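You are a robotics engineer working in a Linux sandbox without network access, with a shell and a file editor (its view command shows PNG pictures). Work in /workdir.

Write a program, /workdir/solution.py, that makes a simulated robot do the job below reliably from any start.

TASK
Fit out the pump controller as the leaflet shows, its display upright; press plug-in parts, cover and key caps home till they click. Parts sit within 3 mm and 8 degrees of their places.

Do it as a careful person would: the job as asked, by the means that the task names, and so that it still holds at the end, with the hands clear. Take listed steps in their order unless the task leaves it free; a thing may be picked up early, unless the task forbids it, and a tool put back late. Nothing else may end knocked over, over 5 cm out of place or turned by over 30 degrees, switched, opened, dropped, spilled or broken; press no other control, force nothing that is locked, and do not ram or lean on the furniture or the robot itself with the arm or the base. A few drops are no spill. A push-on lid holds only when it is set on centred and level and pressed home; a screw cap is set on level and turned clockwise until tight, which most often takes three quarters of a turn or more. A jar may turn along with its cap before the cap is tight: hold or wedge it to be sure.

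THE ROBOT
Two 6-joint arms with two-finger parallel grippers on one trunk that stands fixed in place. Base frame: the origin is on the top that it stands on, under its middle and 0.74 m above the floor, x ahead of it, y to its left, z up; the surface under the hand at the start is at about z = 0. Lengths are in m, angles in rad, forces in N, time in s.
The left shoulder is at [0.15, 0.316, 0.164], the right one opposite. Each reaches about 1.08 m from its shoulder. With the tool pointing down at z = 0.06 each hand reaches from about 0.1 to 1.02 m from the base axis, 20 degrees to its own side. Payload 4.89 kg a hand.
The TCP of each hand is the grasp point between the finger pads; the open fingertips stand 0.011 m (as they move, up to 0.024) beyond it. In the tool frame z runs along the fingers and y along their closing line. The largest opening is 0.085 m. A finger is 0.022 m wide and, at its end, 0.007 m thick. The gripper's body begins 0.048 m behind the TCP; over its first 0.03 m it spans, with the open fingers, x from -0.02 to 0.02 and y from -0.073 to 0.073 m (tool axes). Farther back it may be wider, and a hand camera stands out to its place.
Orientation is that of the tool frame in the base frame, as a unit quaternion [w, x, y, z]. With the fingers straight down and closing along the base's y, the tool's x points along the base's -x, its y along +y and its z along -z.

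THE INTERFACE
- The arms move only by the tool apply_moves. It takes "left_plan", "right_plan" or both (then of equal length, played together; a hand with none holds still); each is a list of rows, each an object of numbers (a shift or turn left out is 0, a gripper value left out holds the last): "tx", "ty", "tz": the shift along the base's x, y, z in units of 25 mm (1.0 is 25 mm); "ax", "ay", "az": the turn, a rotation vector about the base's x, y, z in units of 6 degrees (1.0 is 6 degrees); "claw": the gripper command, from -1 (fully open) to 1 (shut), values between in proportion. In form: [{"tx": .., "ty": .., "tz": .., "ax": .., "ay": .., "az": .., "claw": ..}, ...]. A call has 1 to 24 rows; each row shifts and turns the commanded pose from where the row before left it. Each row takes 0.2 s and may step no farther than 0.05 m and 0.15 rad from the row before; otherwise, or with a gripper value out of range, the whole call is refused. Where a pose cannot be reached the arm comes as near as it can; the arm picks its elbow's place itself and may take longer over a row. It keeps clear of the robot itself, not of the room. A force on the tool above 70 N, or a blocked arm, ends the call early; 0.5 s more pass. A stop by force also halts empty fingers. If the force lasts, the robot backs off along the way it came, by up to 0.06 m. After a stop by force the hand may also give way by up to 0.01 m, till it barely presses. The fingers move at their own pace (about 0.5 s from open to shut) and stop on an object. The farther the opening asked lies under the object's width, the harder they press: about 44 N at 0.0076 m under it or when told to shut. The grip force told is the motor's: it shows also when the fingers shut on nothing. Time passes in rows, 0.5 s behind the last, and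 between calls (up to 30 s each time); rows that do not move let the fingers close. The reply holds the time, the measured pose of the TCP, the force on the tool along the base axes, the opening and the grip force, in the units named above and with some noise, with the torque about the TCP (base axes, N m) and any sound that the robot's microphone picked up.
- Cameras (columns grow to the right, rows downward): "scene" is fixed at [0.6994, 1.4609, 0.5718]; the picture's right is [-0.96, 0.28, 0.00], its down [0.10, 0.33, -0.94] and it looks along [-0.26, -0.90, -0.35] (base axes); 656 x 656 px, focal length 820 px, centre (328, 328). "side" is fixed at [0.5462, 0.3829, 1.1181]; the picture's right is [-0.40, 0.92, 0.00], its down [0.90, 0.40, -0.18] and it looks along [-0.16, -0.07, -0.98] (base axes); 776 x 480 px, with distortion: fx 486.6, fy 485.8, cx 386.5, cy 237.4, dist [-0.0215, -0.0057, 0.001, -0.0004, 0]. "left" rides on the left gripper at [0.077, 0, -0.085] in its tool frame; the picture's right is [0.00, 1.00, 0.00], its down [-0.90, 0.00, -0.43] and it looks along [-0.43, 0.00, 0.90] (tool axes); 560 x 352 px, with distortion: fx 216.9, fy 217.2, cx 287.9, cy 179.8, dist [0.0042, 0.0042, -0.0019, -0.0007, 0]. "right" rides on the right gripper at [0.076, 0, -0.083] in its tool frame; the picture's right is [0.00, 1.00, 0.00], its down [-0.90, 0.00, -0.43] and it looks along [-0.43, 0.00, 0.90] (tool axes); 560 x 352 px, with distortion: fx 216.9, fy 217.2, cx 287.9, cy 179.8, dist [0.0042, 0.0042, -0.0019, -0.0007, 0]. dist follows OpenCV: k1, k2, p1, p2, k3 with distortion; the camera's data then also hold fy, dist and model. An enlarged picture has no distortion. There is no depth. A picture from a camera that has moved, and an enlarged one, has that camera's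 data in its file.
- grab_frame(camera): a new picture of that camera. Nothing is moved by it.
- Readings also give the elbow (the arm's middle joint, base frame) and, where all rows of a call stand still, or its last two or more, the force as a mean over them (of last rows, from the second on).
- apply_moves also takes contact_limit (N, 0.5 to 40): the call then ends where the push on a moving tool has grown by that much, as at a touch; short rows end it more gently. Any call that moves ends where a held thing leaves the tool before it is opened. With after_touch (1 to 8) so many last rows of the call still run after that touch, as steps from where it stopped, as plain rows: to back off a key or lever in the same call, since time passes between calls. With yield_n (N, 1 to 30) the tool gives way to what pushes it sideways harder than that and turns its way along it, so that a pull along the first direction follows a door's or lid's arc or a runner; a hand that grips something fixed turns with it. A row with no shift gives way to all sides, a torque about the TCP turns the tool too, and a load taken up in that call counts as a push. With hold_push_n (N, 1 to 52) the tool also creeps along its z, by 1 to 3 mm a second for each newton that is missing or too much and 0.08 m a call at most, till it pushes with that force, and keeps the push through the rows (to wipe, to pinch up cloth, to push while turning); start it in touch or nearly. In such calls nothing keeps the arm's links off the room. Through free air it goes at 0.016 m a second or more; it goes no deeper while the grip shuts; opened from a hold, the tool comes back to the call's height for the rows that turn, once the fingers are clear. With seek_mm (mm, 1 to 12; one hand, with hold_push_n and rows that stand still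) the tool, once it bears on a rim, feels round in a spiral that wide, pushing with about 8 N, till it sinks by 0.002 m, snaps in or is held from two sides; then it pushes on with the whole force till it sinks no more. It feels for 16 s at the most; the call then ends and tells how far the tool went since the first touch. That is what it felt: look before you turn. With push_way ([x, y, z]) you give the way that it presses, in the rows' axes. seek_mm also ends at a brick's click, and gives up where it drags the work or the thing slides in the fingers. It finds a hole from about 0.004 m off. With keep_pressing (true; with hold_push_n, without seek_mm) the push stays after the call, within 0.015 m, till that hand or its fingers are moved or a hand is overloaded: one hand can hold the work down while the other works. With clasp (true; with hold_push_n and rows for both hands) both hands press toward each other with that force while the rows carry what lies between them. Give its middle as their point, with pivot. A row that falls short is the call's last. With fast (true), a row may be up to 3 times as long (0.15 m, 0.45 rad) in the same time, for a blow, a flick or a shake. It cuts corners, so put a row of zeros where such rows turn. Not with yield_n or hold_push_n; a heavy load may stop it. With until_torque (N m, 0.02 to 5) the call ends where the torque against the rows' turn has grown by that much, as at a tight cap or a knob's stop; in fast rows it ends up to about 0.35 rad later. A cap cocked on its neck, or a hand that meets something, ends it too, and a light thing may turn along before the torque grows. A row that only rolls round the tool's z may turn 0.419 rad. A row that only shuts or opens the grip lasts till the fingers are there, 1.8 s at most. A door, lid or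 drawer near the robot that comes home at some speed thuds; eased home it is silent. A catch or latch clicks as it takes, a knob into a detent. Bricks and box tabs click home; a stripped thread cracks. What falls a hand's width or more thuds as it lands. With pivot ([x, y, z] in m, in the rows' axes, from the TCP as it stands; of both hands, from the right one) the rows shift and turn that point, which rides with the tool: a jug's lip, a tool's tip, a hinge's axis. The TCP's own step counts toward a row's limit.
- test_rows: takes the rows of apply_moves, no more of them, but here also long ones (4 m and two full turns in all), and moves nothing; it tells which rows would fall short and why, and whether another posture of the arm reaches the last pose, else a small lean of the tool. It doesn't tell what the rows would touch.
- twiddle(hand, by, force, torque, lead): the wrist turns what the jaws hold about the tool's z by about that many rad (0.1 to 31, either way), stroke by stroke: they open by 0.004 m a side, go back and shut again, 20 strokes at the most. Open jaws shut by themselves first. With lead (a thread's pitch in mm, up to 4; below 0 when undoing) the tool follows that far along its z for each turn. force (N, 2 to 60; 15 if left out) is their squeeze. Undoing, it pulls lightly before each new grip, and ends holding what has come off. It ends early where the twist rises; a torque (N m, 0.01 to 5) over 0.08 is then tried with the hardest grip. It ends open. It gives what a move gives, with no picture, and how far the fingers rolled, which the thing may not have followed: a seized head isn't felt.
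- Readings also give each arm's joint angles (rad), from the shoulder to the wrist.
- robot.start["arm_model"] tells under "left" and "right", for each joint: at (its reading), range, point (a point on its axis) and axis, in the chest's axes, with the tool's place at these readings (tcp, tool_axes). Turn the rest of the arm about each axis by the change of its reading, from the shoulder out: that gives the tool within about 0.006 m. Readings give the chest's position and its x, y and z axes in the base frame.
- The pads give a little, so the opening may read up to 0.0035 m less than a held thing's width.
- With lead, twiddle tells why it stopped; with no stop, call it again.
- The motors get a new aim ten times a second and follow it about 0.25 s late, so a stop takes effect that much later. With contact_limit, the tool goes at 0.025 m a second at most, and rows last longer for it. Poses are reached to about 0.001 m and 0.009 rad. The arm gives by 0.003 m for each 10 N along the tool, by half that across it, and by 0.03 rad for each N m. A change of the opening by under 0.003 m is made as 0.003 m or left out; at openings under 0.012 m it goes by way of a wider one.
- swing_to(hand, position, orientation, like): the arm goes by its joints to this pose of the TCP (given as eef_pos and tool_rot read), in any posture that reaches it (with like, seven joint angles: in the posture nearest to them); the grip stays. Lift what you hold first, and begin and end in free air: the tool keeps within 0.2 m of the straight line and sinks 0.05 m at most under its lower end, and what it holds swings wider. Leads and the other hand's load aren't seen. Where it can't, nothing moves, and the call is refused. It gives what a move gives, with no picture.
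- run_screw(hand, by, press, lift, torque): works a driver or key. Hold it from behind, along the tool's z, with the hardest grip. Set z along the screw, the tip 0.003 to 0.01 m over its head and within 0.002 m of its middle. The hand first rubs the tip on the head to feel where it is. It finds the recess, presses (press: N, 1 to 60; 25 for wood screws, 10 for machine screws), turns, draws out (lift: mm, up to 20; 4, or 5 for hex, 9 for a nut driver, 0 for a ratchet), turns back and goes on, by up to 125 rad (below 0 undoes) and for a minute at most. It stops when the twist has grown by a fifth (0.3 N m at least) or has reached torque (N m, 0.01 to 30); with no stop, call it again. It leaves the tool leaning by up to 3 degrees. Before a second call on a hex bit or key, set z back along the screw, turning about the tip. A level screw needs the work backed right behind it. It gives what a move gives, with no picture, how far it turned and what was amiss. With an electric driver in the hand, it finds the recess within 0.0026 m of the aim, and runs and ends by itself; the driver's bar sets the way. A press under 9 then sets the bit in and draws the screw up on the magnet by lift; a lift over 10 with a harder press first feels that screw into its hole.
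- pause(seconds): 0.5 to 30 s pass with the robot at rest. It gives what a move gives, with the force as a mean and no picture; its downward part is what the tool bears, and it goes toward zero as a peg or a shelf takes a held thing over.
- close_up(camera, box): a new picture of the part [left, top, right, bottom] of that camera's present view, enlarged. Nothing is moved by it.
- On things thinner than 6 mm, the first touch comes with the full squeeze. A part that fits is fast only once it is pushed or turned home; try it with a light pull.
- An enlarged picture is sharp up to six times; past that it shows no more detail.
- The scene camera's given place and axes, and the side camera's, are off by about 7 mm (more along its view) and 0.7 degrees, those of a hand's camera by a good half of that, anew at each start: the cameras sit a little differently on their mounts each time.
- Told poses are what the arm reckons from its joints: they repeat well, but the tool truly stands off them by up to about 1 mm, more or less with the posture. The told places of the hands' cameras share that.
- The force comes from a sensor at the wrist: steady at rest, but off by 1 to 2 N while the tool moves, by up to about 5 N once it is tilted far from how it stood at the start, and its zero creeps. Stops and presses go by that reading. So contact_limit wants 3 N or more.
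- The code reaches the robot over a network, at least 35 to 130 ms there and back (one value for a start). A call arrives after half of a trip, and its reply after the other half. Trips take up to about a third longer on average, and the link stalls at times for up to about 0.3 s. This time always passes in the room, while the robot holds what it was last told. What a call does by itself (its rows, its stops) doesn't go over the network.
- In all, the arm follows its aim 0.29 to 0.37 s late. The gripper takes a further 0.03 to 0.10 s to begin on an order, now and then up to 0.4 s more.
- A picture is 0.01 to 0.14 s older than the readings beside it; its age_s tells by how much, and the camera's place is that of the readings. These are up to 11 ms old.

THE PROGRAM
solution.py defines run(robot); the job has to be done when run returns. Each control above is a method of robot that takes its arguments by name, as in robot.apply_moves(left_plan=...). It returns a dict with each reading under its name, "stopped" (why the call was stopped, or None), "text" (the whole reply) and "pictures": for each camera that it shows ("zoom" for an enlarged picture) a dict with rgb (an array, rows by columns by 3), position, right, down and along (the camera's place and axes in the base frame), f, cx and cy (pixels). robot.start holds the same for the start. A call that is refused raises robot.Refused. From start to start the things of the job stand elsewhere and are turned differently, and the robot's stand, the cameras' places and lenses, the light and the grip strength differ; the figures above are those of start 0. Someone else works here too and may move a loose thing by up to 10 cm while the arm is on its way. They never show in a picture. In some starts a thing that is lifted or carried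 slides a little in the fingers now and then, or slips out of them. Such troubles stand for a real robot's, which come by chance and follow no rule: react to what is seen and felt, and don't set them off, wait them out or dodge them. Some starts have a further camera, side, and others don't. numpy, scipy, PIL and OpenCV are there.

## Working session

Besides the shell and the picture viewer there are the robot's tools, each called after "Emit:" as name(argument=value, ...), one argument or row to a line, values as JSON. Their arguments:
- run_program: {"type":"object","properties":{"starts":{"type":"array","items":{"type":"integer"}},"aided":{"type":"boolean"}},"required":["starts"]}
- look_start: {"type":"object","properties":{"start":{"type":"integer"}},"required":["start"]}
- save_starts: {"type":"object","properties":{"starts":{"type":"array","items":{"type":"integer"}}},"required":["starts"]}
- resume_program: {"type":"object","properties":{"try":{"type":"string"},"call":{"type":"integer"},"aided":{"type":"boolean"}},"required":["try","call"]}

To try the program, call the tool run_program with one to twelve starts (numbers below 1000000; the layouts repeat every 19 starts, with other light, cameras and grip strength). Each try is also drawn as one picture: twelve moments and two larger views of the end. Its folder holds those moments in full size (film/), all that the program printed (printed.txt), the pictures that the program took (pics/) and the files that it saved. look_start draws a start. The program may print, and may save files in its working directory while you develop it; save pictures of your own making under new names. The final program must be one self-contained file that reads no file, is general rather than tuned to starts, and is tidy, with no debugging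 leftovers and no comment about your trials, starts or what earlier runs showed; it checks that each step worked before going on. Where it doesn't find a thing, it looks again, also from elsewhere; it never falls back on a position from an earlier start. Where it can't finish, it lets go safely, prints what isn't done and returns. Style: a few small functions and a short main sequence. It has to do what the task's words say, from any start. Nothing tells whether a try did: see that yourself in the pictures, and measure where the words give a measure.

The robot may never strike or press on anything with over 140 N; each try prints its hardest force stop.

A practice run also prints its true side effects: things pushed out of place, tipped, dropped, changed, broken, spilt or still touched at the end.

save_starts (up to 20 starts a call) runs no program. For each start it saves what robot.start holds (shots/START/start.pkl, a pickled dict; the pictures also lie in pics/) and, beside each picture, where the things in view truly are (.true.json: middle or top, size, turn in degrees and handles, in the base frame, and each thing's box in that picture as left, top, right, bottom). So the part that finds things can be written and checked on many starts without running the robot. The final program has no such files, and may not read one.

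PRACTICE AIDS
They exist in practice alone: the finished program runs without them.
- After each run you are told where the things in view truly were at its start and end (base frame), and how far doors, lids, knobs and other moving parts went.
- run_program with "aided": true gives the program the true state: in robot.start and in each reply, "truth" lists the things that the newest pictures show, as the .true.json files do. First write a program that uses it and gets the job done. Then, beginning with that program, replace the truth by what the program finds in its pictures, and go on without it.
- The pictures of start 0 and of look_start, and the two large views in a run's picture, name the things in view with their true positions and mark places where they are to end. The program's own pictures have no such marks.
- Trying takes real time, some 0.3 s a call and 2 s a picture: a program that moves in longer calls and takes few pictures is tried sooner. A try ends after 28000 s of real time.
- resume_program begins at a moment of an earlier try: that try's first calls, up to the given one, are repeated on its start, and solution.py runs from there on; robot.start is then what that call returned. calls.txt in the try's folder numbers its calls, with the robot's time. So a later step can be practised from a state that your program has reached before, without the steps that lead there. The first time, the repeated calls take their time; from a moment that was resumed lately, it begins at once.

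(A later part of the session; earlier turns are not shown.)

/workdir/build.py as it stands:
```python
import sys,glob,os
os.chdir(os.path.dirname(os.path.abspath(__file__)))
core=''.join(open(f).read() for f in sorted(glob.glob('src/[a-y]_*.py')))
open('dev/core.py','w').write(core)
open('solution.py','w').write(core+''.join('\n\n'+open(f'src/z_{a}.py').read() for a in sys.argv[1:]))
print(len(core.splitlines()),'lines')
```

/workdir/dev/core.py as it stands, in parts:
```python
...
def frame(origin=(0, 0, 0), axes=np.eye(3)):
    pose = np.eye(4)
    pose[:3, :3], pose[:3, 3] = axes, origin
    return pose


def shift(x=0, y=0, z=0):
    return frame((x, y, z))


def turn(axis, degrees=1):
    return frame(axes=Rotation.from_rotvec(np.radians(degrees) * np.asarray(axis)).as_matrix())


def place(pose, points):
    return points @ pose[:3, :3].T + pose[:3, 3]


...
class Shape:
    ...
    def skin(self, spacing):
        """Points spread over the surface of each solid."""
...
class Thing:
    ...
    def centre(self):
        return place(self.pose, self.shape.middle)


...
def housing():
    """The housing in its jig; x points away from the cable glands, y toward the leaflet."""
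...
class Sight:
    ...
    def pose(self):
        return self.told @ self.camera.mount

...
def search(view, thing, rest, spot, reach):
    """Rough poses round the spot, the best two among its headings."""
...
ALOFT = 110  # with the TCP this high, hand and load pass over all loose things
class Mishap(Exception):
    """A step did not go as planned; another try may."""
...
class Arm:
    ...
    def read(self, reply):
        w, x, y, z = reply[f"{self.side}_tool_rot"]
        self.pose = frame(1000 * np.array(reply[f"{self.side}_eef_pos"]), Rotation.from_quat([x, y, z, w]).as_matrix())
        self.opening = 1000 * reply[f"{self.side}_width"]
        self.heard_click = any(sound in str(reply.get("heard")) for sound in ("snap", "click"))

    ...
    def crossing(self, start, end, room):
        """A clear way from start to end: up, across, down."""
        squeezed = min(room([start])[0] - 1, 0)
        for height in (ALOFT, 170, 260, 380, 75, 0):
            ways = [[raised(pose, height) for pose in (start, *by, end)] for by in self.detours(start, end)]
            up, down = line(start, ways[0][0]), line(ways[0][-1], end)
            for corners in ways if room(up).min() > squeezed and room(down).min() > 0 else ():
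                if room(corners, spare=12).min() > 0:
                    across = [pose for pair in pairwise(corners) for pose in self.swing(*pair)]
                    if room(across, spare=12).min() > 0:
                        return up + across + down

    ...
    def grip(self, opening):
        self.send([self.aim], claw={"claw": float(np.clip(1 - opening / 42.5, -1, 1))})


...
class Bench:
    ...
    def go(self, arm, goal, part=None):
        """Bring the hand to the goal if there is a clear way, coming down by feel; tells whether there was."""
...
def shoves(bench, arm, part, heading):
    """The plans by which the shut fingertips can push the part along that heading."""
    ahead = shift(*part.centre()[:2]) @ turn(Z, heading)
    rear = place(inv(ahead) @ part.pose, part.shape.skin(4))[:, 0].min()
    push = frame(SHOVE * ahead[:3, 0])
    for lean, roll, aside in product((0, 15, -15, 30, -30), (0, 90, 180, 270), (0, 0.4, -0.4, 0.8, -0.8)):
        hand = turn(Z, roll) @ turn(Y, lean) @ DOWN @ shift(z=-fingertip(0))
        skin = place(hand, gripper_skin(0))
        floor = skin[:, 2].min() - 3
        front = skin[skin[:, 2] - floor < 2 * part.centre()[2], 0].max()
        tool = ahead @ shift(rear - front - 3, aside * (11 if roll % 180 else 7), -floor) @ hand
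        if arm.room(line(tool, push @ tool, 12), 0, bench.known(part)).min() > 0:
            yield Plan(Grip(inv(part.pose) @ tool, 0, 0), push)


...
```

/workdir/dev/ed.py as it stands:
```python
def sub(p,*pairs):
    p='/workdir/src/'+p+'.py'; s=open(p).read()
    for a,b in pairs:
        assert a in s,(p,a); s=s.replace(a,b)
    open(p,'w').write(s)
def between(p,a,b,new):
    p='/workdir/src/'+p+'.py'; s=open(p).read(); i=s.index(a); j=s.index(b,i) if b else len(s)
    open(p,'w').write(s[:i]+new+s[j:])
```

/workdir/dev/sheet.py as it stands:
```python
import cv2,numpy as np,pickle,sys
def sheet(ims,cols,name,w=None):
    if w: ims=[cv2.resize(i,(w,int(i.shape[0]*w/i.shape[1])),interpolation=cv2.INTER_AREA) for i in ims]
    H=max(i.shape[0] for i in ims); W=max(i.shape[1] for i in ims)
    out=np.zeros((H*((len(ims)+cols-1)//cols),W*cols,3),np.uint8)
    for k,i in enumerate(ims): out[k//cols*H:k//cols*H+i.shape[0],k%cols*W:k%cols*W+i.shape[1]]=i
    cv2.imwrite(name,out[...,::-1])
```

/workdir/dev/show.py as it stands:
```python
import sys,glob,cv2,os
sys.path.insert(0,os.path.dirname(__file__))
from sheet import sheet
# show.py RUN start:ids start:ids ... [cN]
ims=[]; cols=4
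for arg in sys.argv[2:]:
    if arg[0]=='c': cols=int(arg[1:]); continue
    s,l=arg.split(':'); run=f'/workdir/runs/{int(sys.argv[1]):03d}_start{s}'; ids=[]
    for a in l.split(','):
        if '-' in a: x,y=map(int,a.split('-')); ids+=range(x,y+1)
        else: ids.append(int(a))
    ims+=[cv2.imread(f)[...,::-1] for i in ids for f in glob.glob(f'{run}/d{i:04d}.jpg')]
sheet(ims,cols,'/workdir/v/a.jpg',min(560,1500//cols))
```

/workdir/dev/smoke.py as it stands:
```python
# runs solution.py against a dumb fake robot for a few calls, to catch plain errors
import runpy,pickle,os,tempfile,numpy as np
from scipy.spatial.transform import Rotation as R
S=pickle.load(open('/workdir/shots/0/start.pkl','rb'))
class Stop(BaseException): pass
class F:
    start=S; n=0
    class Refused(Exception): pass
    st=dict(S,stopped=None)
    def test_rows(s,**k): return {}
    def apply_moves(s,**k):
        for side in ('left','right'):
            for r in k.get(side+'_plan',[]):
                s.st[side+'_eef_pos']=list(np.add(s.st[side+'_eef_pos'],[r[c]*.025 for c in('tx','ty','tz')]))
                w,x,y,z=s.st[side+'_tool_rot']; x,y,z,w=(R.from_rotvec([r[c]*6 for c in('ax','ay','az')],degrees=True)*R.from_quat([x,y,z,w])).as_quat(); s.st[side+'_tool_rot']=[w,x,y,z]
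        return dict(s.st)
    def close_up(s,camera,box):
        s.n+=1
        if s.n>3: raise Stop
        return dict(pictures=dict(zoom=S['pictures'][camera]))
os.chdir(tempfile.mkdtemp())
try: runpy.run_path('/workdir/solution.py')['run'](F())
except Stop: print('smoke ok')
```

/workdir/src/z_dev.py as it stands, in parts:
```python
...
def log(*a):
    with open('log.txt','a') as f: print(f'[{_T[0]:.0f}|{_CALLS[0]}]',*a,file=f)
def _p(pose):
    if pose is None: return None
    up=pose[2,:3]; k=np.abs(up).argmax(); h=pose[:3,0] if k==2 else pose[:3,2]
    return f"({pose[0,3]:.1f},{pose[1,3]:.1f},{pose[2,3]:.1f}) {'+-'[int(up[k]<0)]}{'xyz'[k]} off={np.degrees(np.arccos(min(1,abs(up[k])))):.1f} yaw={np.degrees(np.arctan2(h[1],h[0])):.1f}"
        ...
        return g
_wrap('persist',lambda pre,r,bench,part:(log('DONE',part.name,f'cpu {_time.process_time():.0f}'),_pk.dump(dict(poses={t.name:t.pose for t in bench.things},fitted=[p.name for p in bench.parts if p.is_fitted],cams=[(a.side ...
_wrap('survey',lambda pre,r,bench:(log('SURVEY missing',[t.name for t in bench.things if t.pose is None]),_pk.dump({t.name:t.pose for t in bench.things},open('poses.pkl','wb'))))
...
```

Emit:
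run_program(
  starts=[19,20,21,22,24,27,28,33],
)

```text
start 19: the program ran to its end; ended at 1938 s after 1294 calls; force stops 0; side effects: none; picture: runs/022_start19/film.png
truly, at the start (base frame, m): white capacitor middle [0.253, 0.381, 0.028], turned -47.0 degrees; green terminal plug middle [0.769, 0.396, 0.007], turned 135.0 degrees; orange terminal plug middle [0.466, 0.133, 0.007], turned 178.0 degrees; grey terminal plug middle [0.435, 0.084, 0.007], turned -76.0 degrees; black relay middle [0.521, 0.174, 0.007], turned -114.0 degrees; purple flow module middle [0.264, 0.261, 0.006], turned -29.0 degrees; blue relay middle [0.342, 0.036, 0.007], turned 111.0 degrees; red fuse middle [0.299, 0.34, 0.006], turned 97.0 degrees; yellow fuse middle [0.524, 0.54, 0.006], turned -71.0 degrees; display module middle [0.179, 0.245, 0.017], turned 109.0 degrees; controller cover middle [0.413, -0.12, 0.027], turned -37.0 degrees; red key cap middle [0.061, 0.172, 0.006], turned 121.0 degrees; yellow key cap middle [0.118, -0.066, 0.006], turned -21.0 degrees; white key cap middle [0.321, 0.259, 0.006], turned 138.0 degrees; black key cap middle [0.346, 0.095, 0.006], turned 175.0 degrees; controller leaflet middle [0.678, 0.118, 0.133], turned -132.0 degrees
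truly, at the end (base frame, m): white capacitor middle [0.407, 0.229, 0.048], turned 15.0 degrees; green terminal plug middle [0.479, 0.254, 0.036], turned 44.0 degrees; orange terminal plug middle [0.455, 0.277, 0.036], turned 45.0 degrees; grey terminal plug middle [0.433, 0.299, 0.036], turned 45.0 degrees; black relay middle [0.453, 0.232, 0.038], turned 45.0 degrees; purple flow module middle [0.432, 0.254, 0.035], turned -135.0 degrees; blue relay middle [0.41, 0.276, 0.035], turned -135.0 degrees; red fuse middle [0.434, 0.202, 0.034], turned -135.0 degrees; yellow fuse middle [0.381, 0.259, 0.033], turned 45.0 degrees; display module middle [0.386, 0.176, 0.038], turned -135.0 degrees; controller cover middle [0.407, 0.229, 0.055], turned -136.0 degrees; red key cap middle [0.368, 0.239, 0.057], turned 11.0 degrees; yellow key cap middle [0.355, 0.226, 0.057], turned 0.0 degrees; white key cap middle [0.342, 0.214, 0.057], turned -66.0 degrees; black key cap middle [0.33, 0.201, 0.057], turned -46.0 degrees; controller housing middle [0.412, 0.235, 0.03], turned -135.0 degrees
yellow fuse: stopped in row 2 (left hand): the held thing left the tool; the commanded pose is now the measured one
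end 1937.7 1294 223

start 20: the program ran to its end; ended at 1513 s after 1181 calls; force stops 0; side effects: none; picture: runs/022_start20/film.png
truly, at the start (base frame, m): white capacitor middle [0.246, 0.19, 0.028], turned 132.0 degrees; green terminal plug middle [0.397, 0.367, 0.007], turned 19.0 degrees; orange terminal plug middle [0.556, 0.171, 0.007], turned 130.0 degrees; grey terminal plug middle [0.215, 0.254, 0.007], turned 110.0 degrees; black relay middle [0.592, 0.203, 0.007], turned -7.0 degrees; purple flow module middle [0.495, 0.503, 0.006], turned -34.0 degrees; blue relay middle [0.266, 0.352, 0.007], turned 81.0 degrees; red fuse middle [0.37, 0.452, 0.006], turned -41.0 degrees; yellow fuse middle [0.618, 0.281, 0.006], turned -98.0 degrees; display module middle [0.496, 0.129, 0.017], turned 138.0 degrees; controller cover middle [0.313, -0.109, 0.027], turned -127.0 degrees; red key cap middle [0.155, 0.26, 0.006], turned 146.0 degrees; yellow key cap middle [0.395, 0.072, 0.006], turned -167.0 degrees; white key cap middle [0.174, 0.0, 0.017], turned 94.0 degrees; black key cap middle [0.124, 0.292, 0.006], turned -145.0 degrees; controller leaflet middle [0.655, 0.057, 0.133], turned -134.0 degrees
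truly, at the end (base frame, m): white capacitor middle [0.407, 0.23, 0.048], turned 140.0 degrees; green terminal plug middle [0.478, 0.255, 0.036], turned 46.0 degrees; orange terminal plug middle [0.455, 0.278, 0.036], turned 45.0 degrees; grey terminal plug middle [0.433, 0.3, 0.036], turned -135.0 degrees; black relay middle [0.454, 0.233, 0.038], turned 46.0 degrees; purple flow module middle [0.432, 0.255, 0.035], turned 45.0 degrees; blue relay middle [0.41, 0.276, 0.035], turned 46.0 degrees; red fuse middle [0.435, 0.203, 0.034], turned -136.0 degrees; yellow fuse middle [0.381, 0.259, 0.034], turned 45.0 degrees; display module middle [0.388, 0.176, 0.038], turned -135.0 degrees; controller cover middle [0.407, 0.23, 0.055], turned -135.0 degrees; red key cap middle [0.368, 0.239, 0.057], turned -79.0 degrees; yellow key cap middle [0.356, 0.226, 0.057], turned -109.0 degrees; white key cap middle [0.343, 0.213, 0.057], turned -162.0 degrees; black key cap middle [0.33, 0.2, 0.057], turned -171.0 degrees; controller housing middle [0.412, 0.235, 0.03], turned -135.0 degrees
yellow fuse: it does not lie as expected
end 1512.5 1181 166

start 21: the program ran to its end; ended at 1750 s after 1223 calls; force stops 0; side effects: none; picture: runs/022_start21/film.png
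truly, at the start (base frame, m): white capacitor middle [0.172, -0.304, 0.028], turned -40.0 degrees; green terminal plug middle [0.2, 0.013, 0.007], turned -108.0 degrees; orange terminal plug middle [0.211, -0.159, 0.007], turned -130.0 degrees; grey terminal plug middle [0.54, -0.09, 0.007], turned -55.0 degrees; black relay middle [0.485, -0.194, 0.007], turned -103.0 degrees; purple flow module middle [0.488, -0.373, 0.006], turned 177.0 degrees; blue relay middle [0.375, 0.077, 0.007], turned -1.0 degrees; red fuse middle [0.543, -0.163, 0.006], turned -85.0 degrees; yellow fuse middle [0.211, -0.215, 0.006], turned -57.0 degrees; display module middle [0.504, -0.272, 0.017], turned 134.0 degrees; controller cover middle [0.618, -0.462, 0.027], turned -15.0 degrees; red key cap middle [0.458, -0.41, 0.006], turned -105.0 degrees; yellow key cap middle [0.213, -0.36, 0.006], turned 114.0 degrees; white key cap middle [0.267, -0.318, 0.006], turned -125.0 degrees; black key cap middle [0.249, -0.413, 0.006], turned -167.0 degrees; black parts holder middle [0.375, -0.075, 0.007], turned -90.0 degrees
truly, at the end (base frame, m): white capacitor middle [0.376, -0.3, 0.048], turned -84.0 degrees; green terminal plug middle [0.407, -0.231, 0.036], turned 91.0 degrees; orange terminal plug middle [0.374, -0.232, 0.036], turned 91.0 degrees; grey terminal plug middle [0.343, -0.232, 0.036], turned 90.0 degrees; black relay middle [0.406, -0.264, 0.038], turned 91.0 degrees; purple flow module middle [0.375, -0.265, 0.035], turned -89.0 degrees; blue relay middle [0.344, -0.265, 0.035], turned 90.0 degrees; red fuse middle [0.414, -0.3, 0.033], turned -89.0 degrees; yellow fuse middle [0.336, -0.298, 0.034], turned 91.0 degrees; display module middle [0.4, -0.352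, 0.038], turned -89.0 degrees; controller cover middle [0.375, -0.3, 0.055], turned -89.0 degrees; red key cap middle [0.341, -0.321, 0.057], turned 99.0 degrees; yellow key cap middle [0.342, -0.339, 0.057], turned -165.0 degrees; white key cap middle [0.342, -0.357, 0.057], turned -127.0 degrees; black key cap middle [0.342, -0.375, 0.057], turned -47.0 degrees; controller housing middle [0.375, -0.292, 0.03], turned -89.0 degrees
grey plug: it does not lie as expected
red key cap: stopped in row 2 (right hand): the held thing left the tool; the commanded pose is now the measured one
end 1749.5 1223 206

start 22: the program ran to its end; ended at 1751 s after 1261 calls; force stops 0; side effects: none; picture: runs/022_start22/film.png
truly, at the start (base frame, m): white capacitor middle [0.055, 0.152, 0.028], turned -162.0 degrees; green terminal plug middle [0.423, 0.458, 0.007], turned -74.0 degrees; orange terminal plug middle [0.457, 0.129, 0.007], turned 134.0 degrees; grey terminal plug middle [0.699, 0.314, 0.007], turned -75.0 degrees; black relay middle [0.284, 0.357, 0.007], turned 158.0 degrees; purple flow module middle [0.582, 0.244, 0.006], turned -144.0 degrees; blue relay middle [0.648, 0.276, 0.007], turned -175.0 degrees; red fuse middle [0.501, 0.105, 0.006], turned -141.0 degrees; yellow fuse middle [0.66, 0.493, 0.006], turned 175.0 degrees; display module middle [0.165, 0.136, 0.018], turned -39.0 degrees; controller cover middle [0.394, -0.127, 0.027], turned 19.0 degrees; red key cap middle [0.244, -0.084, 0.006], turned 89.0 degrees; yellow key cap middle [0.359, 0.298, 0.006], turned 142.0 degrees; white key cap middle [0.266, -0.036, 0.006], turned 71.0 degrees; black key cap middle [0.295, 0.284, 0.006], turned -97.0 degrees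; grey parts holder middle [0.228, 0.101, 0.007], turned -122.0 degrees
truly, at the end (base frame, m): white capacitor middle [0.407, 0.23, 0.048], turned -118.0 degrees; green terminal plug middle [0.478, 0.256, 0.036], turned 46.0 degrees; orange terminal plug middle [0.454, 0.279, 0.036], turned 46.0 degrees; grey terminal plug middle [0.432, 0.3, 0.036], turned 46.0 degrees; black relay middle [0.453, 0.234, 0.038], turned -134.0 degrees; purple flow module middle [0.431, 0.255, 0.035], turned 46.0 degrees; blue relay middle [0.409, 0.276, 0.035], turned 46.0 degrees; red fuse middle [0.435, 0.203, 0.034], turned 46.0 degrees; yellow fuse middle [0.38, 0.259, 0.033], turned 46.0 degrees; display module middle [0.388, 0.176, 0.038], turned -134.0 degrees; controller cover middle [0.407, 0.23, 0.055], turned -134.0 degrees; red key cap middle [0.368, 0.238, 0.057], turned 20.0 degrees; yellow key cap middle [0.355, 0.225, 0.057], turned -151.0 degrees; white key cap middle [0.343, 0.212, 0.057], turned -122.0 degrees; black key cap middle [0.33, 0.199, 0.057], turned -10.0 degrees; controller housing middle [0.412, 0.235, 0.03], turned -134.0 degrees
blue relay: stopped in row 13 (left hand): the held thing left the tool; the commanded pose is now the measured one
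flow module: stopped in row 23 (left hand): the held thing left the tool; the commanded pose is now the measured one
flow module: stopped in row 2 (left hand): the held thing left the tool; the commanded pose is now the measured one
yellow key cap: stopped in row 8 (left hand): the held thing left the tool; the commanded pose is now the measured one
end 1750.9 1261 197

start 24: the program ran to its end; ended at 1850 s after 1324 calls; force stops 0; side effects: none; picture: runs/022_start24/film.png
truly, at the start (base frame, m): white capacitor middle [0.307, 0.365, 0.028], turned 9.0 degrees; green terminal plug middle [0.561, 0.249, 0.007], turned 119.0 degrees; orange terminal plug middle [0.37, 0.414, 0.007], turned -150.0 degrees; grey terminal plug middle [0.479, 0.477, 0.007], turned 170.0 degrees; black relay middle [0.696, 0.42, 0.007], turned -56.0 degrees; purple flow module middle [0.689, 0.354, 0.006], turned -8.0 degrees; blue relay middle [0.514, 0.143, 0.007], turned 169.0 degrees; red fuse middle [0.574, 0.191, 0.006], turned -3.0 degrees; yellow fuse middle [0.683, 0.287, 0.006], turned -17.0 degrees; display module middle [0.456, -0.083, 0.017], turned 75.0 degrees; controller cover middle [0.297, -0.034, 0.027], turned -135.0 degrees; red key cap middle [0.123, 0.192, 0.006], turned 55.0 degrees; yellow key cap middle [0.455, 0.091, 0.006], turned -177.0 degrees; white key cap middle [0.405, 0.024, 0.006], turned 61.0 degrees; black key cap middle [0.155, 0.164, 0.006], turned 27.0 degrees; controller leaflet middle [0.697, 0.104, 0.133], turned -137.0 degrees
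truly, at the end (base frame, m): white capacitor middle [0.407, 0.23, 0.048], turned -27.0 degrees; green terminal plug middle [0.479, 0.255, 0.036], turned -135.0 degrees; orange terminal plug middle [0.455, 0.278, 0.036], turned 44.0 degrees; grey terminal plug middle [0.433, 0.3, 0.036], turned 45.0 degrees; black relay middle [0.454, 0.233, 0.038], turned 45.0 degrees; purple flow module middle [0.432, 0.255, 0.035], turned 46.0 degrees; blue relay middle [0.41, 0.276, 0.035], turned 45.0 degrees; red fuse middle [0.435, 0.202, 0.034], turned 45.0 degrees; yellow fuse middle [0.381, 0.259, 0.033], turned 45.0 degrees; display module middle [0.388, 0.176, 0.038], turned -136.0 degrees; controller cover middle [0.407, 0.23, 0.055], turned -135.0 degrees; red key cap middle [0.368, 0.239, 0.057], turned -71.0 degrees; yellow key cap middle [0.355, 0.226, 0.057], turned 47.0 degrees; white key cap middle [0.343, 0.213, 0.057], turned -89.0 degrees; black key cap middle [0.33, 0.201, 0.057], turned -86.0 degrees; controller housing middle [0.412, 0.235, 0.03], turned -135.0 degrees
black relay: stopped in row 5 (left hand): the held thing left the tool; the commanded pose is now the measured one
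white key cap: stopped in row 17 (left hand): the held thing left the tool; the commanded pose is now the measured one
end 1849.8 1324 229

start 27: the program ran to its end; ended at 1747 s after 1190 calls; force stops 0; side effects: none; picture: runs/022_start27/film.png
truly, at the start (base frame, m): white capacitor middle [0.218, -0.118, 0.028], turned -9.0 degrees; green terminal plug middle [0.537, 0.203, 0.007], turned 125.0 degrees; orange terminal plug middle [0.696, 0.446, 0.007], turned 160.0 degrees; grey terminal plug middle [0.404, 0.546, 0.007], turned 162.0 degrees; black relay middle [0.586, 0.253, 0.007], turned 40.0 degrees; purple flow module middle [0.547, 0.13, 0.006], turned -62.0 degrees; blue relay middle [0.59, 0.489, 0.007], turned -60.0 degrees; red fuse middle [0.648, 0.288, 0.006], turned 61.0 degrees; yellow fuse middle [0.258, 0.299, 0.006], turned -64.0 degrees; display module middle [0.486, 0.158, 0.017], turned -103.0 degrees; controller cover middle [0.363, -0.07, 0.027], turned 129.0 degrees; red key cap middle [0.087, 0.06, 0.006], turned -114.0 degrees; yellow key cap middle [0.451, 0.057, 0.006], turned -35.0 degrees; white key cap middle [0.329, 0.1, 0.006], turned -7.0 degrees; black key cap middle [0.128, -0.029, 0.006], turned 53.0 degrees; controller leaflet middle [0.685, 0.093, 0.133], turned -135.0 degrees
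truly, at the end (base frame, m): white capacitor middle [0.406, 0.23, 0.048], turned 29.0 degrees; green terminal plug middle [0.477, 0.255, 0.036], turned 45.0 degrees; orange terminal plug middle [0.454, 0.278, 0.036], turned 45.0 degrees; grey terminal plug middle [0.432, 0.3, 0.036], turned -134.0 degrees; black relay middle [0.453, 0.233, 0.038], turned 45.0 degrees; purple flow module middle [0.431, 0.255, 0.035], turned 46.0 degrees; blue relay middle [0.408, 0.277, 0.035], turned 46.0 degrees; red fuse middle [0.434, 0.203, 0.034], turned 45.0 degrees; yellow fuse middle [0.38, 0.259, 0.034], turned -135.0 degrees; display module middle [0.386, 0.176, 0.038], turned -134.0 degrees; controller cover middle [0.406, 0.23, 0.055], turned -135.0 degrees; red key cap middle [0.367, 0.239, 0.057], turned 45.0 degrees; yellow key cap middle [0.354, 0.226, 0.057], turned 26.0 degrees; white key cap middle [0.342, 0.213, 0.057], turned 13.0 degrees; black key cap middle [0.329, 0.2, 0.057], turned -87.0 degrees; controller housing middle [0.411, 0.235, 0.03], turned -135.0 degrees
cover: stopped in row 8 (left hand): the held thing left the tool; the commanded pose is now the measured one
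end 1746.7 1190 178

start 28: the program ran to its end; ended at 1573 s after 1145 calls; force stops 0; side effects: none; picture: runs/022_start28/film.png
truly, at the start (base frame, m): white capacitor middle [0.113, 0.253, 0.028], turned -175.0 degrees; green terminal plug middle [0.35, 0.397, 0.007], turned -112.0 degrees; orange terminal plug middle [0.555, 0.147, 0.007], turned 114.0 degrees; grey terminal plug middle [0.631, 0.495, 0.007], turned -12.0 degrees; black relay middle [0.42, 0.411, 0.007], turned -146.0 degrees; purple flow module middle [0.496, 0.564, 0.006], turned 44.0 degrees; blue relay middle [0.477, 0.461, 0.007], turned -80.0 degrees; red fuse middle [0.697, 0.478, 0.006], turned -74.0 degrees; yellow fuse middle [0.601, 0.175, 0.006], turned -110.0 degrees; display module middle [0.122, 0.169, 0.017], turned 175.0 degrees; controller cover middle [0.393, -0.126, 0.027], turned 131.0 degrees; red key cap middle [0.568, 0.252, 0.006], turned -38.0 degrees; yellow key cap middle [0.316, 0.303, 0.006], turned -19.0 degrees; white key cap middle [0.28, 0.192, 0.006], turned -173.0 degrees; black key cap middle [0.143, -0.103, 0.006], turned 41.0 degrees; controller housing middle [0.412, 0.235, 0.03], turned -135.0 degrees
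truly, at the end (base frame, m): white capacitor middle [0.406, 0.229, 0.048], turned -122.0 degrees; green terminal plug middle [0.477, 0.256, 0.036], turned 46.0 degrees; orange terminal plug middle [0.454, 0.278, 0.036], turned 46.0 degrees; grey terminal plug middle [0.431, 0.3, 0.036], turned -134.0 degrees; black relay middle [0.453, 0.233, 0.038], turned -134.0 degrees; purple flow module middle [0.431, 0.255, 0.035], turned -134.0 degrees; blue relay middle [0.408, 0.276, 0.035], turned -134.0 degrees; red fuse middle [0.434, 0.203, 0.034], turned 46.0 degrees; yellow fuse middle [0.38, 0.258, 0.034], turned -134.0 degrees; display module middle [0.387, 0.176, 0.038], turned -135.0 degrees; controller cover middle [0.406, 0.23, 0.055], turned -134.0 degrees; red key cap middle [0.367, 0.238, 0.057], turned 93.0 degrees; yellow key cap middle [0.355, 0.226, 0.057], turned 129.0 degrees; white key cap middle [0.342, 0.213, 0.057], turned -112.0 degrees; black key cap middle [0.329, 0.2, 0.057], turned 49.0 degrees; controller housing middle [0.411, 0.235, 0.03], turned -134.0 degrees
end 1572.8 1145 176

start 33: the program ran to its end; ended at 1712 s after 1166 calls; force stops 0; side effects: none; picture: runs/022_start33/film.png
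truly, at the start (base frame, m): white capacitor middle [0.348, 0.046, 0.028], turned 168.0 degrees; green terminal plug middle [0.682, 0.459, 0.007], turned -175.0 degrees; orange terminal plug middle [0.617, 0.512, 0.007], turned -45.0 degrees; grey terminal plug middle [0.55, 0.23, 0.007], turned 32.0 degrees; black relay middle [0.448, 0.47, 0.007], turned 177.0 degrees; purple flow module middle [0.429, 0.404, 0.006], turned 78.0 degrees; blue relay middle [0.366, 0.52, 0.007], turned -47.0 degrees; red fuse middle [0.318, 0.365, 0.006], turned 33.0 degrees; yellow fuse middle [0.378, 0.377, 0.006], turned 131.0 degrees; display module middle [0.088, -0.039, 0.017], turned -149.0 degrees; controller cover middle [0.426, -0.082, 0.027], turned -179.0 degrees; red key cap middle [0.42, 0.111, 0.006], turned -141.0 degrees; yellow key cap middle [0.217, 0.358, 0.006], turned 31.0 degrees; white key cap middle [0.042, 0.16, 0.006], turned -89.0 degrees; black key cap middle [0.186, 0.202, 0.006], turned 44.0 degrees; black parts holder middle [0.566, 0.389, 0.007], turned -135.0 degrees
truly, at the end (base frame, m): white capacitor middle [0.407, 0.23, 0.048], turned -176.0 degrees; green terminal plug middle [0.478, 0.256, 0.036], turned 46.0 degrees; orange terminal plug middle [0.454, 0.279, 0.036], turned -134.0 degrees; grey terminal plug middle [0.432, 0.3, 0.036], turned -134.0 degrees; black relay middle [0.454, 0.233, 0.038], turned -135.0 degrees; purple flow module middle [0.431, 0.255, 0.035], turned 46.0 degrees; blue relay middle [0.409, 0.277, 0.035], turned -134.0 degrees; red fuse middle [0.435, 0.203, 0.033], turned -134.0 degrees; yellow fuse middle [0.38, 0.258, 0.033], turned 46.0 degrees; display module middle [0.388, 0.176, 0.038], turned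 -134.0 degrees; controller cover middle [0.407, 0.23, 0.055], turned -134.0 degrees; red key cap middle [0.368, 0.239, 0.057], turned -11.0 degrees; yellow key cap middle [0.355, 0.226, 0.057], turned -88.0 degrees; white key cap middle [0.343, 0.213, 0.057], turned -33.0 degrees; black key cap middle [0.33, 0.2, 0.057], turned -36.0 degrees; controller housing middle [0.412, 0.235, 0.03], turned -134.0 degrees
end 1711.8 1166 164
```

```bash
cd /workdir && cat > dev/drops.py <<'E'
import glob,re,sys
for f in sorted(glob.glob('runs/02[0-9]_start*/log.txt')+glob.glob('runs/01[78]_start*/log.txt')):
    if len(sys.argv)>1 and int(f[5:8])<int(sys.argv[1]): continue
    L=open(f).read().splitlines()
    for i,l in enumerate(L):
        if '  send' in l and 'left the tool' in l or '  send' in l and 'thing left' in l or ('  send' in l and 'eft the' in l):
            prev=[x for x in L[:i] if ' take ' in x and 'MISHAP' not in x]; 
            nxt=[x for x in L[i:] if ' locate ' in x and 'True' in x]
            m=re.search(r'part in housing (\(.*?\))',l); t0=float(l[1:].split('|')[0])
            tk=re.search(r'take (.*?) (left|right).*width (\S+).*off=(\S+)',prev[-1]); n=re.search(r'\] (\(.*?\) .. off=\S+)',nxt[0])
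            print(f[5:-8],tk.group(1),tk.group(3),'lean',tk.group(4),'at',m and m.group(1),'->',n.group(1),f"{float(nxt[0][1:].split('|')[0])-t0:.0f}s")
E
python3 dev/drops.py; grep -n "housing #" runs/022_start33/log.txt | sed -n 11,16p | cut -c1-60
```

```text
017_start0 display 30.0/30/42 lean 0.2 at (31.4,84.7,76.9) -> (463.3,138.2,0.0) +z off=0.0 12s
017_start13 green plug 24.0/24/36 lean 34.9 at (-168.4,-194.9,30.1) -> (340.1,445.2,7.0) +x off=0.0 12s
018_start1 green plug 24.0/24/36 lean 34.8 at (-112.0,-113.4,24.7) -> (420.2,395.3,7.0) -x off=0.0 25s
018_start1 yellow fuse 18.0/18/30 lean 35.1 at (-133.6,135.4,47.5) -> (606.5,221.4,6.0) +x off=0.0 26s
020_start1 grey plug 13.9/14/26 lean 10.1 at (159.8,26.9,32.1) -> (313.1,97.0,7.0) +x off=0.0 9s
020_start1 green plug 24.0/24/36 lean 34.9 at (-114.4,-105.7,83.1) -> (302.4,326.2,7.0) +x off=0.0 26s
020_start10 orange plug 14.0/14/26 lean 0.1 at (-149.6,-103.9,70.7) -> (431.5,426.5,0.0) +z off=0.0 24s
020_start10 green plug 23.9/24/36 lean 10.0 at (-109.0,146.9,90.7) -> (582.0,178.7,12.0) +y off=0.0 24s
020_start13 flow module 16.0/16/28 lean 35.1 at (59.2,143.7,87.5) -> (475.4,83.9,6.0) +x off=0.0 24s
020_start13 white key cap 26.0/26/38 lean 43.9 at (161.2,77.8,34.6) -> (313.4,11.6,2.8) +x off=9.3 14s
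020_start16 yellow key cap 12.5/12/24 lean 0.3 at (-8.3,53.7,124.8) -> (545.3,136.9,6.0) +x off=0.0 25s
020_start17 grey plug 14.0/14/26 lean 35.4 at (-179.6,-129.7,83.1) -> (307.4,459.0,7.0) +x off=0.0 25s
020_start17 black key cap 12.0/12/24 lean 10.0 at (168.6,67.9,87.5) -> (339.8,-19.6,6.0) +x off=0.0 30s
020_start17 red key cap 12.0/12/24 lean 35.1 at (-131.7,-127.7,85.3) -> (387.4,479.0,6.0) +x off=0.0 37s
020_start18 flow module 12.0/12/24 lean 0.0 at (-367.1,-15.1,30.6) -> (660.4,502.6,7.0) +x off=0.0 9s
020_start18 black key cap 12.0/12/24 lean 34.7 at (42.4,147.5,85.6) -> (516.7,143.9,6.0) +x off=0.0 32s
022_start19 yellow fuse 18.0/18/30 lean 34.8 at (-156.9,-154.1,52.1) -> (411.3,453.2,6.0) +x off=0.0 26s
022_start21 red key cap 25.6/26/38 lean 35.0 at (35.4,121.0,30.7) -> (544.6,-363.1,6.0) +x off=0.0 32s
022_start22 blue relay 20.6/21/33 lean 35.1 at (-60.4,154.5,87.5) -> (465.6,80.7,6.5) +x off=0.0 24s
022_start22 flow module 16.1/16/28 lean 35.0 at (-97.2,131.1,84.1) -> (460.4,145.1,8.0) +y off=0.0 25s
022_start22 flow module 16.1/16/28 lean 35.0 at (23.9,96.9,32.6) -> (459.4,141.8,8.0) +y off=0.0 71s
022_start22 yellow key cap 25.9/26/31 lean 10.5 at (118.6,136.2,88.5) -> (400.4,-45.2,6.0) +x off=0.0 31s
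022_start24 black relay 14.0/14/26 lean 0.3 at (-132.4,-91.5,69.7) -> (416.4,456.0,7.0) +x off=0.0 80s
022_start24 white key cap 12.3/12/24 lean 34.8 at (144.9,155.3,85.0) -> (436.9,-43.1,6.0) +x off=0.0 22s
022_start27 cover 40.8/40/52 lean 0.3 at (157.0,143.0,111.3) -> (409.4,15.0,5.1) +z off=6.1 8s
149:[772|543] housing #120 [0.0, -0.2, 0.0] [0.0, 0.0, 0.1]
152:[784|550] housing #121 [0.7, 0.5, 0.0] [0.0, 0.0, 0.0]
164:[858|603] housing #131 [0.1, -0.2, 0.0] [0.0, 0.0, -0.0]
167:[869|610] housing #132 [0.1, 0.1, 0.0] [0.0, 0.0, 0.1]
186:[990|690] housing #146 [-0.3, 0.3, 0.0] [0.0, 0.0, 0.0]
189:[1001|697] housing #147 [-0.1, -0.3, 0.0] [0.0, 0.0, 0.0
```

```bash
cd /workdir && sed -n '/left the tool/,$p' runs/022_start27/log.txt | head -5 | cut -c1-250; grep -n -A14 "thing left\|eft the" runs/022_start27/log.txt | cut -c1-230 | head -24; grep -n -E "housing #|proud" runs/022_start33/log.txt | sed -n 22,30p | cut -c1-50
```

```text
[1204|840]   send {} stopped: the held thing left the tool; the commanded p heard: thud F [1.7, -0.2, -0.9] part in housing (157.0,143.0,111.3) +z off=0.1 yaw=-69.3 []
[1212|847] locate cover left True ['#166', '#167'] [0.99, 0.97] (409.4,15.0,5.1) +z off=6.1 yaw=102.2 moved [11.6, -3.4, -106.1] [4.1, -4.9, -53.7]
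[1227|858] take cover left #168 a=0.98 seen [-0.1, 0.4, 0.0] [0.0, 0.0, 0.1] width 40.8/40/52 tool (404.1,13.9,88.3) -z off=6.1 yaw=102.4 held [0.1, -0.0, 0.1] [0.1, 0.1, 0.1]
[1233|861] hold True #169 a=0.97 slid [-0.9, 0.1, -0.4] [-0.0, -0.0, 0.1] w=40.8
[1233|862] housing #170 [0.0, 0.0, 0.0] [0.0, 0.0, 0.0]
222:[1204|840]   send {} stopped: the held thing left the tool; the commanded p heard: thud F [1.7, -0.2, -0.9] part in housing (157.0,143.0,111.3) +z off=0.1 yaw=-69.3 []
223-[1212|847] locate cover left True ['#166', '#167'] [0.99, 0.97] (409.4,15.0,5.1) +z off=6.1 yaw=102.2 moved [11.6, -3.4, -106.1] [4.1, -4.9, -53.7]
224-[1227|858] take cover left #168 a=0.98 seen [-0.1, 0.4, 0.0] [0.0, 0.0, 0.1] width 40.8/40/52 tool (404.1,13.9,88.3) -z off=6.1 yaw=102.4 held [0.1, -0.0, 0.1] [0.1, 0.1, 0.1]
225-[1233|861] hold True #169 a=0.97 slid [-0.9, 0.1, -0.4] [-0.0, -0.0, 0.1] w=40.8
226-[1233|862] housing #170 [0.0, 0.0, 0.0] [0.0, 0.0, 0.0]
227-[1243|866]   send {'contact_limit': 5} stopped: the force on the tool changed by as much as w heard: None F [0.9, -0.2, -0.2] part in housing (0.3,-0.2,28.7) +z off=0.1 yaw=-0.1 []
228-[1250|867]   send {'hold_push_n': 33, 'seek_mm': 3} stopped:  it sank and bears again, or is held from two heard: snap F [-0.3, 0.2, -0.3] part in housing (-0.4,0.6,27.2) +z off=0.9 yaw=-0.4 [[0.0003, -0.0005, -0.0014]]
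229-[1252|870] housing #171 [0.0, 0.0, 0.0] [0.0, 0.0, 0.0]
230-[1252|871] proud #172 -0.6363373948962909 a=0.82 
231-[1252|871] DONE cover cpu 119
232-[1267|879] locate black key cap left True ['#173', '#174'] [0.9, 0.82] (135.4,-18.9,6.0) +x off=0.0 yaw=-125.9 moved [0.3, 0.3, -0.0] [0.0, -0.0, 1.1]
233-[1267|879] seating_plan black key cap left False 0.0s
234-[1267|881] carrying_plan black key cap left True 3.8s
235-[1291|891] take black key cap left #175 a=0.87 seen [0.3, 0.5, 0.1] [0.0, 0.0, -0.2] width 25.9/26/38 tool (133.3,-30.1,49.6) -z off=20.1 yaw=-35.9 held [0.2, 0.0, -2.1] [0.2, 0.1, 0.3]
236-[1301|896] hold True #176 a=0.76 slid [-0.4, 0.2, -0.2] [0.0, -0.0, 0.0] w=25.9
186:[990|690] housing #146 [-0.3, 0.3, 0.0] [0.0, 
189:[1001|697] housing #147 [-0.1, -0.3, 0.0] [0.0
190:[1001|698] proud #148 -0.06375345909066965 a=0
195:[1030|721] housing #153 [-0.0, 0.0, 0.0] [0.0,
199:[1040|729] housing #155 [-0.4, -0.0, 0.0] [0.0
200:[1040|730] proud #156 -0.4343875629359175 a=0.
212:[1126|782] housing #165 [0.0, 0.3, 0.0] [0.0, 
215:[1138|789] housing #166 [0.0, 0.1, 0.0] [0.0, 
216:[1138|790] proud #167 -0.7485725544720871 a=0.
```

```bash
cd /workdir && python3 - <<'E'
import sys; sys.path.insert(0,'dev')
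from ed import *
sub('d_arm',('(ALOFT, 170, 260, 380, 75, 0)','(ALOFT, 140, 180, 260, 380, 75, 0)'))
sub('f_job',('''    ahead = shift(*part.centre()[:2]) @ turn(Z, heading)
    rear = place(inv(ahead) @ part.pose, part.shape.skin(4))[:, 0].min()
''','''    ahead = frame(part.centre()) @ turn(Z, heading)
    rear, _, bottom = place(inv(ahead) @ part.pose, part.shape.skin(4)).min(0)
'''),('''        front = skin[skin[:, 2] - floor < 2 * part.centre()[2], 0].max()
        tool = ahead @ shift(rear - front - 3, aside * (11 if roll % 180 else 7), -floor) @ hand
''','''        front = skin[skin[:, 2] < floor - 2 * bottom, 0].max()
        tool = ahead @ shift(rear - front - 3, aside * (11 if roll % 180 else 7), bottom - floor) @ hand
'''))
E
cat > src/z_drop.py <<'E'
_line_up=line_up; _dropped=set(); _rng=np.random.default_rng()
def line_up(bench,arm,part,seat):
    if part.name not in _dropped and part.name!='cover' and _rng.random()<0.6:
        _dropped.add(part.name); xy=place(bench.housing.pose,np.array([_rng.uniform(-75,75),_rng.uniform(-45,45),0]))
        for z in (110,140):
            goal=frame((xy[0],xy[1],z),(bench.housing.pose@seat@inv(arm.held))[:3,:3])
            if bench.go(arm,goal,part):
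                arm.grip(arm.opening+20); part.pose,arm.held=arm.pose@arm.held,None; log('TESTDROP',part.name,_p(inv(bench.housing.pose)@part.pose)); raise Mishap('test drop')
    _dropped.add(part.name); return _line_up(bench,arm,part,seat)
_persist2=persist
def persist(bench,part):
    try: _persist2(bench,part,4)
    except Mishap as e: print('GAVE UP',part.name)
_p0=_p
E
sed -i "s/_wrap('persist',lambda pre,r,bench,part:/_wrap('persist',lambda pre,r,bench,part,*a:/" src/z_dev.py
python3 build.py dev drop && python3 dev/smoke.py; python3 dev/show.py 22 33:146,153 c2; grep -E "DONE" runs/022_start33/log.txt | head -9 | tr '\n' ' '
```

```text
1531 lines
end 0.0 14 2
smoke ok
[301|217] DONE grey plug cpu 41 [384|276] DONE orange plug cpu 45 [470|335] DONE green plug cpu 49 [553|394] DONE blue relay cpu 53 [670|479] DONE flow module cpu 63 [784|551] DONE black relay cpu 80 [869|611] DONE yellow fuse cpu 84 [1001|698] DONE red fuse cpu 98 [1040|730] DONE capacitor cpu 102 
```

View /workdir/v/a.jpg

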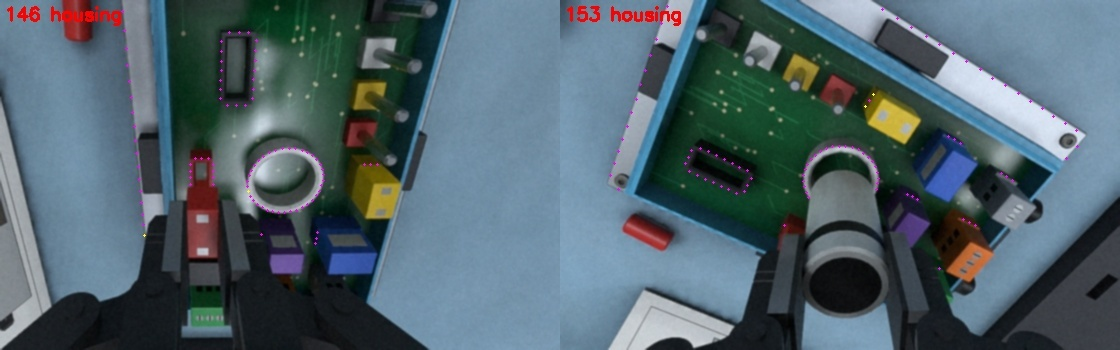

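Emit:
run_program(
  starts=[42,50],
)

```text
start 42: the program ran to its end; ended at 4536 s after 2962 calls; force stops 0; side effects: none; picture: runs/023_start42/film.png
truly, at the start (base frame, m): white capacitor middle [0.441, 0.07, 0.028], turned -50.0 degrees; green terminal plug middle [0.682, 0.259, 0.007], turned 52.0 degrees; orange terminal plug middle [0.591, 0.59, 0.007], turned -140.0 degrees; grey terminal plug middle [0.346, 0.374, 0.007], turned 124.0 degrees; black relay middle [0.531, 0.179, 0.007], turned -113.0 degrees; purple flow module middle [0.761, 0.359, 0.006], turned 174.0 degrees; blue relay middle [0.518, 0.098, 0.007], turned 9.0 degrees; red fuse middle [0.403, 0.549, 0.006], turned -2.0 degrees; yellow fuse middle [0.371, 0.42, 0.006], turned 116.0 degrees; display module middle [0.154, 0.254, 0.017], turned -57.0 degrees; controller cover middle [0.352, -0.12, 0.027], turned -124.0 degrees; red key cap middle [0.297, 0.311, 0.006], turned -4.0 degrees; yellow key cap middle [0.396, 0.039, 0.006], turned 15.0 degrees; white key cap middle [0.162, 0.191, 0.006], turned 43.0 degrees; black key cap middle [0.032, 0.175, 0.006], turned 67.0 degrees; controller leaflet middle [0.679, 0.063, 0.133], turned -135.0 degrees
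truly, at the end (base frame, m): white capacitor middle [0.406, 0.23, 0.048], turned -42.0 degrees; green terminal plug middle [0.478, 0.255, 0.036], turned 45.0 degrees; orange terminal plug middle [0.454, 0.278, 0.036], turned 46.0 degrees; grey terminal plug middle [0.432, 0.3, 0.036], turned 45.0 degrees; black relay middle [0.46, 0.237, 0.04], turned -143.0 degrees; purple flow module middle [0.393, 0.272, 0.034], turned 44.0 degrees; blue relay middle [0.409, 0.276, 0.035], turned 45.0 degrees; red fuse middle [0.434, 0.202, 0.034], turned -134.0 degrees; yellow fuse middle [0.439, 0.267, 0.026], turned -128.0 degrees; display module middle [0.387, 0.176, 0.038], turned -135.0 degrees; controller cover middle [0.406, 0.23, 0.055], turned -135.0 degrees; red key cap middle [0.367, 0.239, 0.057], turned 93.0 degrees; yellow key cap middle [0.355, 0.226, 0.057], turned 169.0 degrees; white key cap middle [0.342, 0.213, 0.057], turned -55.0 degrees; black key cap middle [0.329, 0.2, 0.057], turned -57.0 degrees; controller housing middle [0.411, 0.235, 0.03], turned -135.0 degrees
orange plug: it does not lie as expected
orange plug: stopped in row 4 (left hand): the held thing left the tool; the commanded pose is now the measured one
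blue relay: stopped in row 11 (left hand): the held thing left the tool; the commanded pose is now the measured one
flow module: test drop
flow module: neither hand can get at it
flow module: neither hand can get at it
flow module: neither hand can get at it
GAVE UP flow module
black relay: test drop
black relay: stopped in row 1 (left hand): the held thing left the tool; the commanded pose is now the measured one
black relay: it is nowhere to be seen
black relay: it is nowhere to be seen
GAVE UP black relay
yellow fuse: test drop
yellow fuse: neither hand can get at it
yellow fuse: neither hand can get at it
yellow fuse: neither hand can get at it
GAVE UP yellow fuse
black key cap: test drop
yellow key cap: test drop
red key cap: test drop
end 4535.4 2962 1336

start 50: the program ran to its end; ended at 7521 s after 5726 calls; force stops 0; side effects: none; picture: runs/023_start50/film.png
truly, at the start (base frame, m): white capacitor middle [0.388, 0.065, 0.028], turned -145.0 degrees; green terminal plug middle [0.307, 0.376, 0.007], turned -117.0 degrees; orange terminal plug middle [0.486, 0.126, 0.007], turned 79.0 degrees; grey terminal plug middle [0.428, 0.013, 0.007], turned 8.0 degrees; black relay middle [0.235, 0.342, 0.007], turned -138.0 degrees; purple flow module middle [0.311, 0.477, 0.006], turned -38.0 degrees; blue relay middle [0.598, 0.205, 0.007], turned -22.0 degrees; red fuse middle [0.469, 0.552, 0.006], turned -143.0 degrees; yellow fuse middle [0.242, 0.245, 0.006], turned 2.0 degrees; display module middle [0.531, 0.18, 0.017], turned -134.0 degrees; controller cover middle [0.295, -0.06, 0.027], turned 39.0 degrees; red key cap middle [0.45, 0.078, 0.006], turned 67.0 degrees; yellow key cap middle [0.311, 0.304, 0.006], turned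 10.0 degrees; white key cap middle [0.128, 0.024, 0.006], turned 142.0 degrees; black key cap middle [0.134, -0.036, 0.006], turned 90.0 degrees; controller leaflet middle [0.65, 0.036, 0.133], turned -134.0 degrees
truly, at the end (base frame, m): white capacitor middle [0.407, 0.23, 0.048], turned -113.0 degrees; green terminal plug middle [0.479, 0.253, 0.036], turned 44.0 degrees; orange terminal plug middle [0.456, 0.277, 0.036], turned -137.0 degrees; grey terminal plug middle [0.435, 0.299, 0.036], turned -137.0 degrees; black relay middle [0.453, 0.232, 0.038], turned -136.0 degrees; purple flow module middle [0.433, 0.253, 0.035], turned 46.0 degrees; blue relay middle [0.439, 0.225, 0.031], turned 61.0 degrees; red fuse middle [0.434, 0.201, 0.034], turned -136.0 degrees; yellow fuse middle [0.381, 0.259, 0.034], turned -135.0 degrees; display module middle [0.414, 0.273, 0.045], turned -110.0 degrees; controller cover middle [0.407, 0.229, 0.058], turned -136.0 degrees; red key cap middle [0.368, 0.24, 0.057], turned -88.0 degrees; yellow key cap middle [0.355, 0.227, 0.057], turned -149.0 degrees; white key cap middle [0.418, 0.193, 0.067], turned -154.0 degrees; black key cap middle [0.329, 0.202, 0.057], turned -34.0 degrees; controller housing middle [0.412, 0.235, 0.03], turned -136.0 degrees
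grey plug: test drop
green plug: test drop
blue relay: test drop
blue relay: it is nowhere to be seen
blue relay: it is nowhere to be seen
blue relay: it is nowhere to be seen
GAVE UP blue relay
flow module: stopped in row 2 (left hand): the held thing left the tool; the commanded pose is now the measured one
flow module: test drop
yellow fuse: test drop
capacitor: it does not go into its seat
display: test drop
display: it is nowhere to be seen
display: it is nowhere to be seen
display: it is nowhere to be seen
GAVE UP display
cover: it does not go into its seat
cover: it does not go into its seat
cover: it is not home
white key cap: stopped in row 2 (left hand): the held thing left the tool; the commanded pose is now the measured one
white key cap: test drop
white key cap: it is nowhere to be seen
white key cap: it is nowhere to be seen
GAVE UP white key cap
end 7520.7 5726 2443
```

```bash
cd /workdir && cat > dev/cross.py <<'E'
import glob,re,sys,numpy as np
n=c=0; D=[]
for f in sorted(glob.glob(f'runs/{sys.argv[1]}_start*/log.txt')):
    L=open(f).read().splitlines(); H=None; tk=None
    for l in L:
        m=re.search(r'mount .* housing \((.*?),(.*?),.*yaw=(\S+)',l)
        if m: H=np.array(m.groups(),float)
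        m=re.search(r' take .* tool \((.*?),(.*?),',l)
        if m: tk=np.array(m.groups(),float)
        m=re.search(r' put .*? \((.*?),(.*?),',l)
        if m:
            p=np.array(m.groups(),float); a=np.radians(H[2]); R=np.array([[np.cos(a),np.sin(a)],[-np.sin(a),np.cos(a)]])
            pts=(np.linspace(tk,p,50)-H[:2])@R.T; n+=1; c+=((np.abs(pts)<[95,65]).all(1)).any(); D.append(np.linalg.norm(tk-p))
print(n,c,np.percentile(D,[10,50,90]))
E
python3 dev/cross.py 022; python3 dev/cross.py 020; python3 dev/show.py 23 42:1-1 >/dev/null; grep -n TESTDROP -A3 runs/023_start*/log.txt | grep -E "TESTDROP" | cut -c1-140
```

```text
159 10 [ 12.73294896  47.63034747 267.95890052]
205 15 [ 11.99489574  46.62713802 271.55208989]
runs/023_start42/log.txt:178:[848|607] TESTDROP flow module (-21.2,-39.2,70.1) +z off=0.3 yaw=-179.8
runs/023_start42/log.txt:263:[1318|856] TESTDROP black relay (45.2,-39.2,70.6) +z off=0.5 yaw=-0.3
runs/023_start42/log.txt:966:[2872|2029] TESTDROP yellow fuse (-45.9,4.5,69.9) +z off=0.3 yaw=90.3
runs/023_start42/log.txt:1180:[4012|2630] TESTDROP black key cap (27.7,-1.0,65.5) +z off=0.3 yaw=-14.6
runs/023_start42/log.txt:1227:[4325|2822] TESTDROP yellow key cap (73.8,-14.2,65.4) +z off=0.3 yaw=-14.9
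runs/023_start42/log.txt:1252:[4497|2930] TESTDROP red key cap (-53.5,32.2,66.2) +z off=0.4 yaw=-60.0
runs/023_start50/log.txt:50:[263|194] TESTDROP grey plug (6.6,10.6,70.0) +z off=0.2 yaw=-0.1
runs/023_start50/log.txt:158:[833|558] TESTDROP green plug (25.1,9.1,69.6) +z off=0.3 yaw=-179.9
runs/023_start50/log.txt:196:[1012|695] TESTDROP blue relay (-15.9,42.3,69.6) +z off=0.2 yaw=-180.0
runs/023_start50/log.txt:925:[2678|2019] TESTDROP flow module (57.5,-41.2,69.8) +z off=0.2 yaw=-0.2
runs/023_start50/log.txt:1021:[3116|2330] TESTDROP yellow fuse (-66.5,9.7,70.3) +z off=0.1 yaw=-89.9
runs/023_start50/log.txt:1117:[3588|2663] TESTDROP display (-50.7,-1.7,66.8) +z off=0.0 yaw=89.9
runs/023_start50/log.txt:2177:[6344|4551] TESTDROP white key cap (7.9,18.0,96.3) +z off=0.3 yaw=180.0
```

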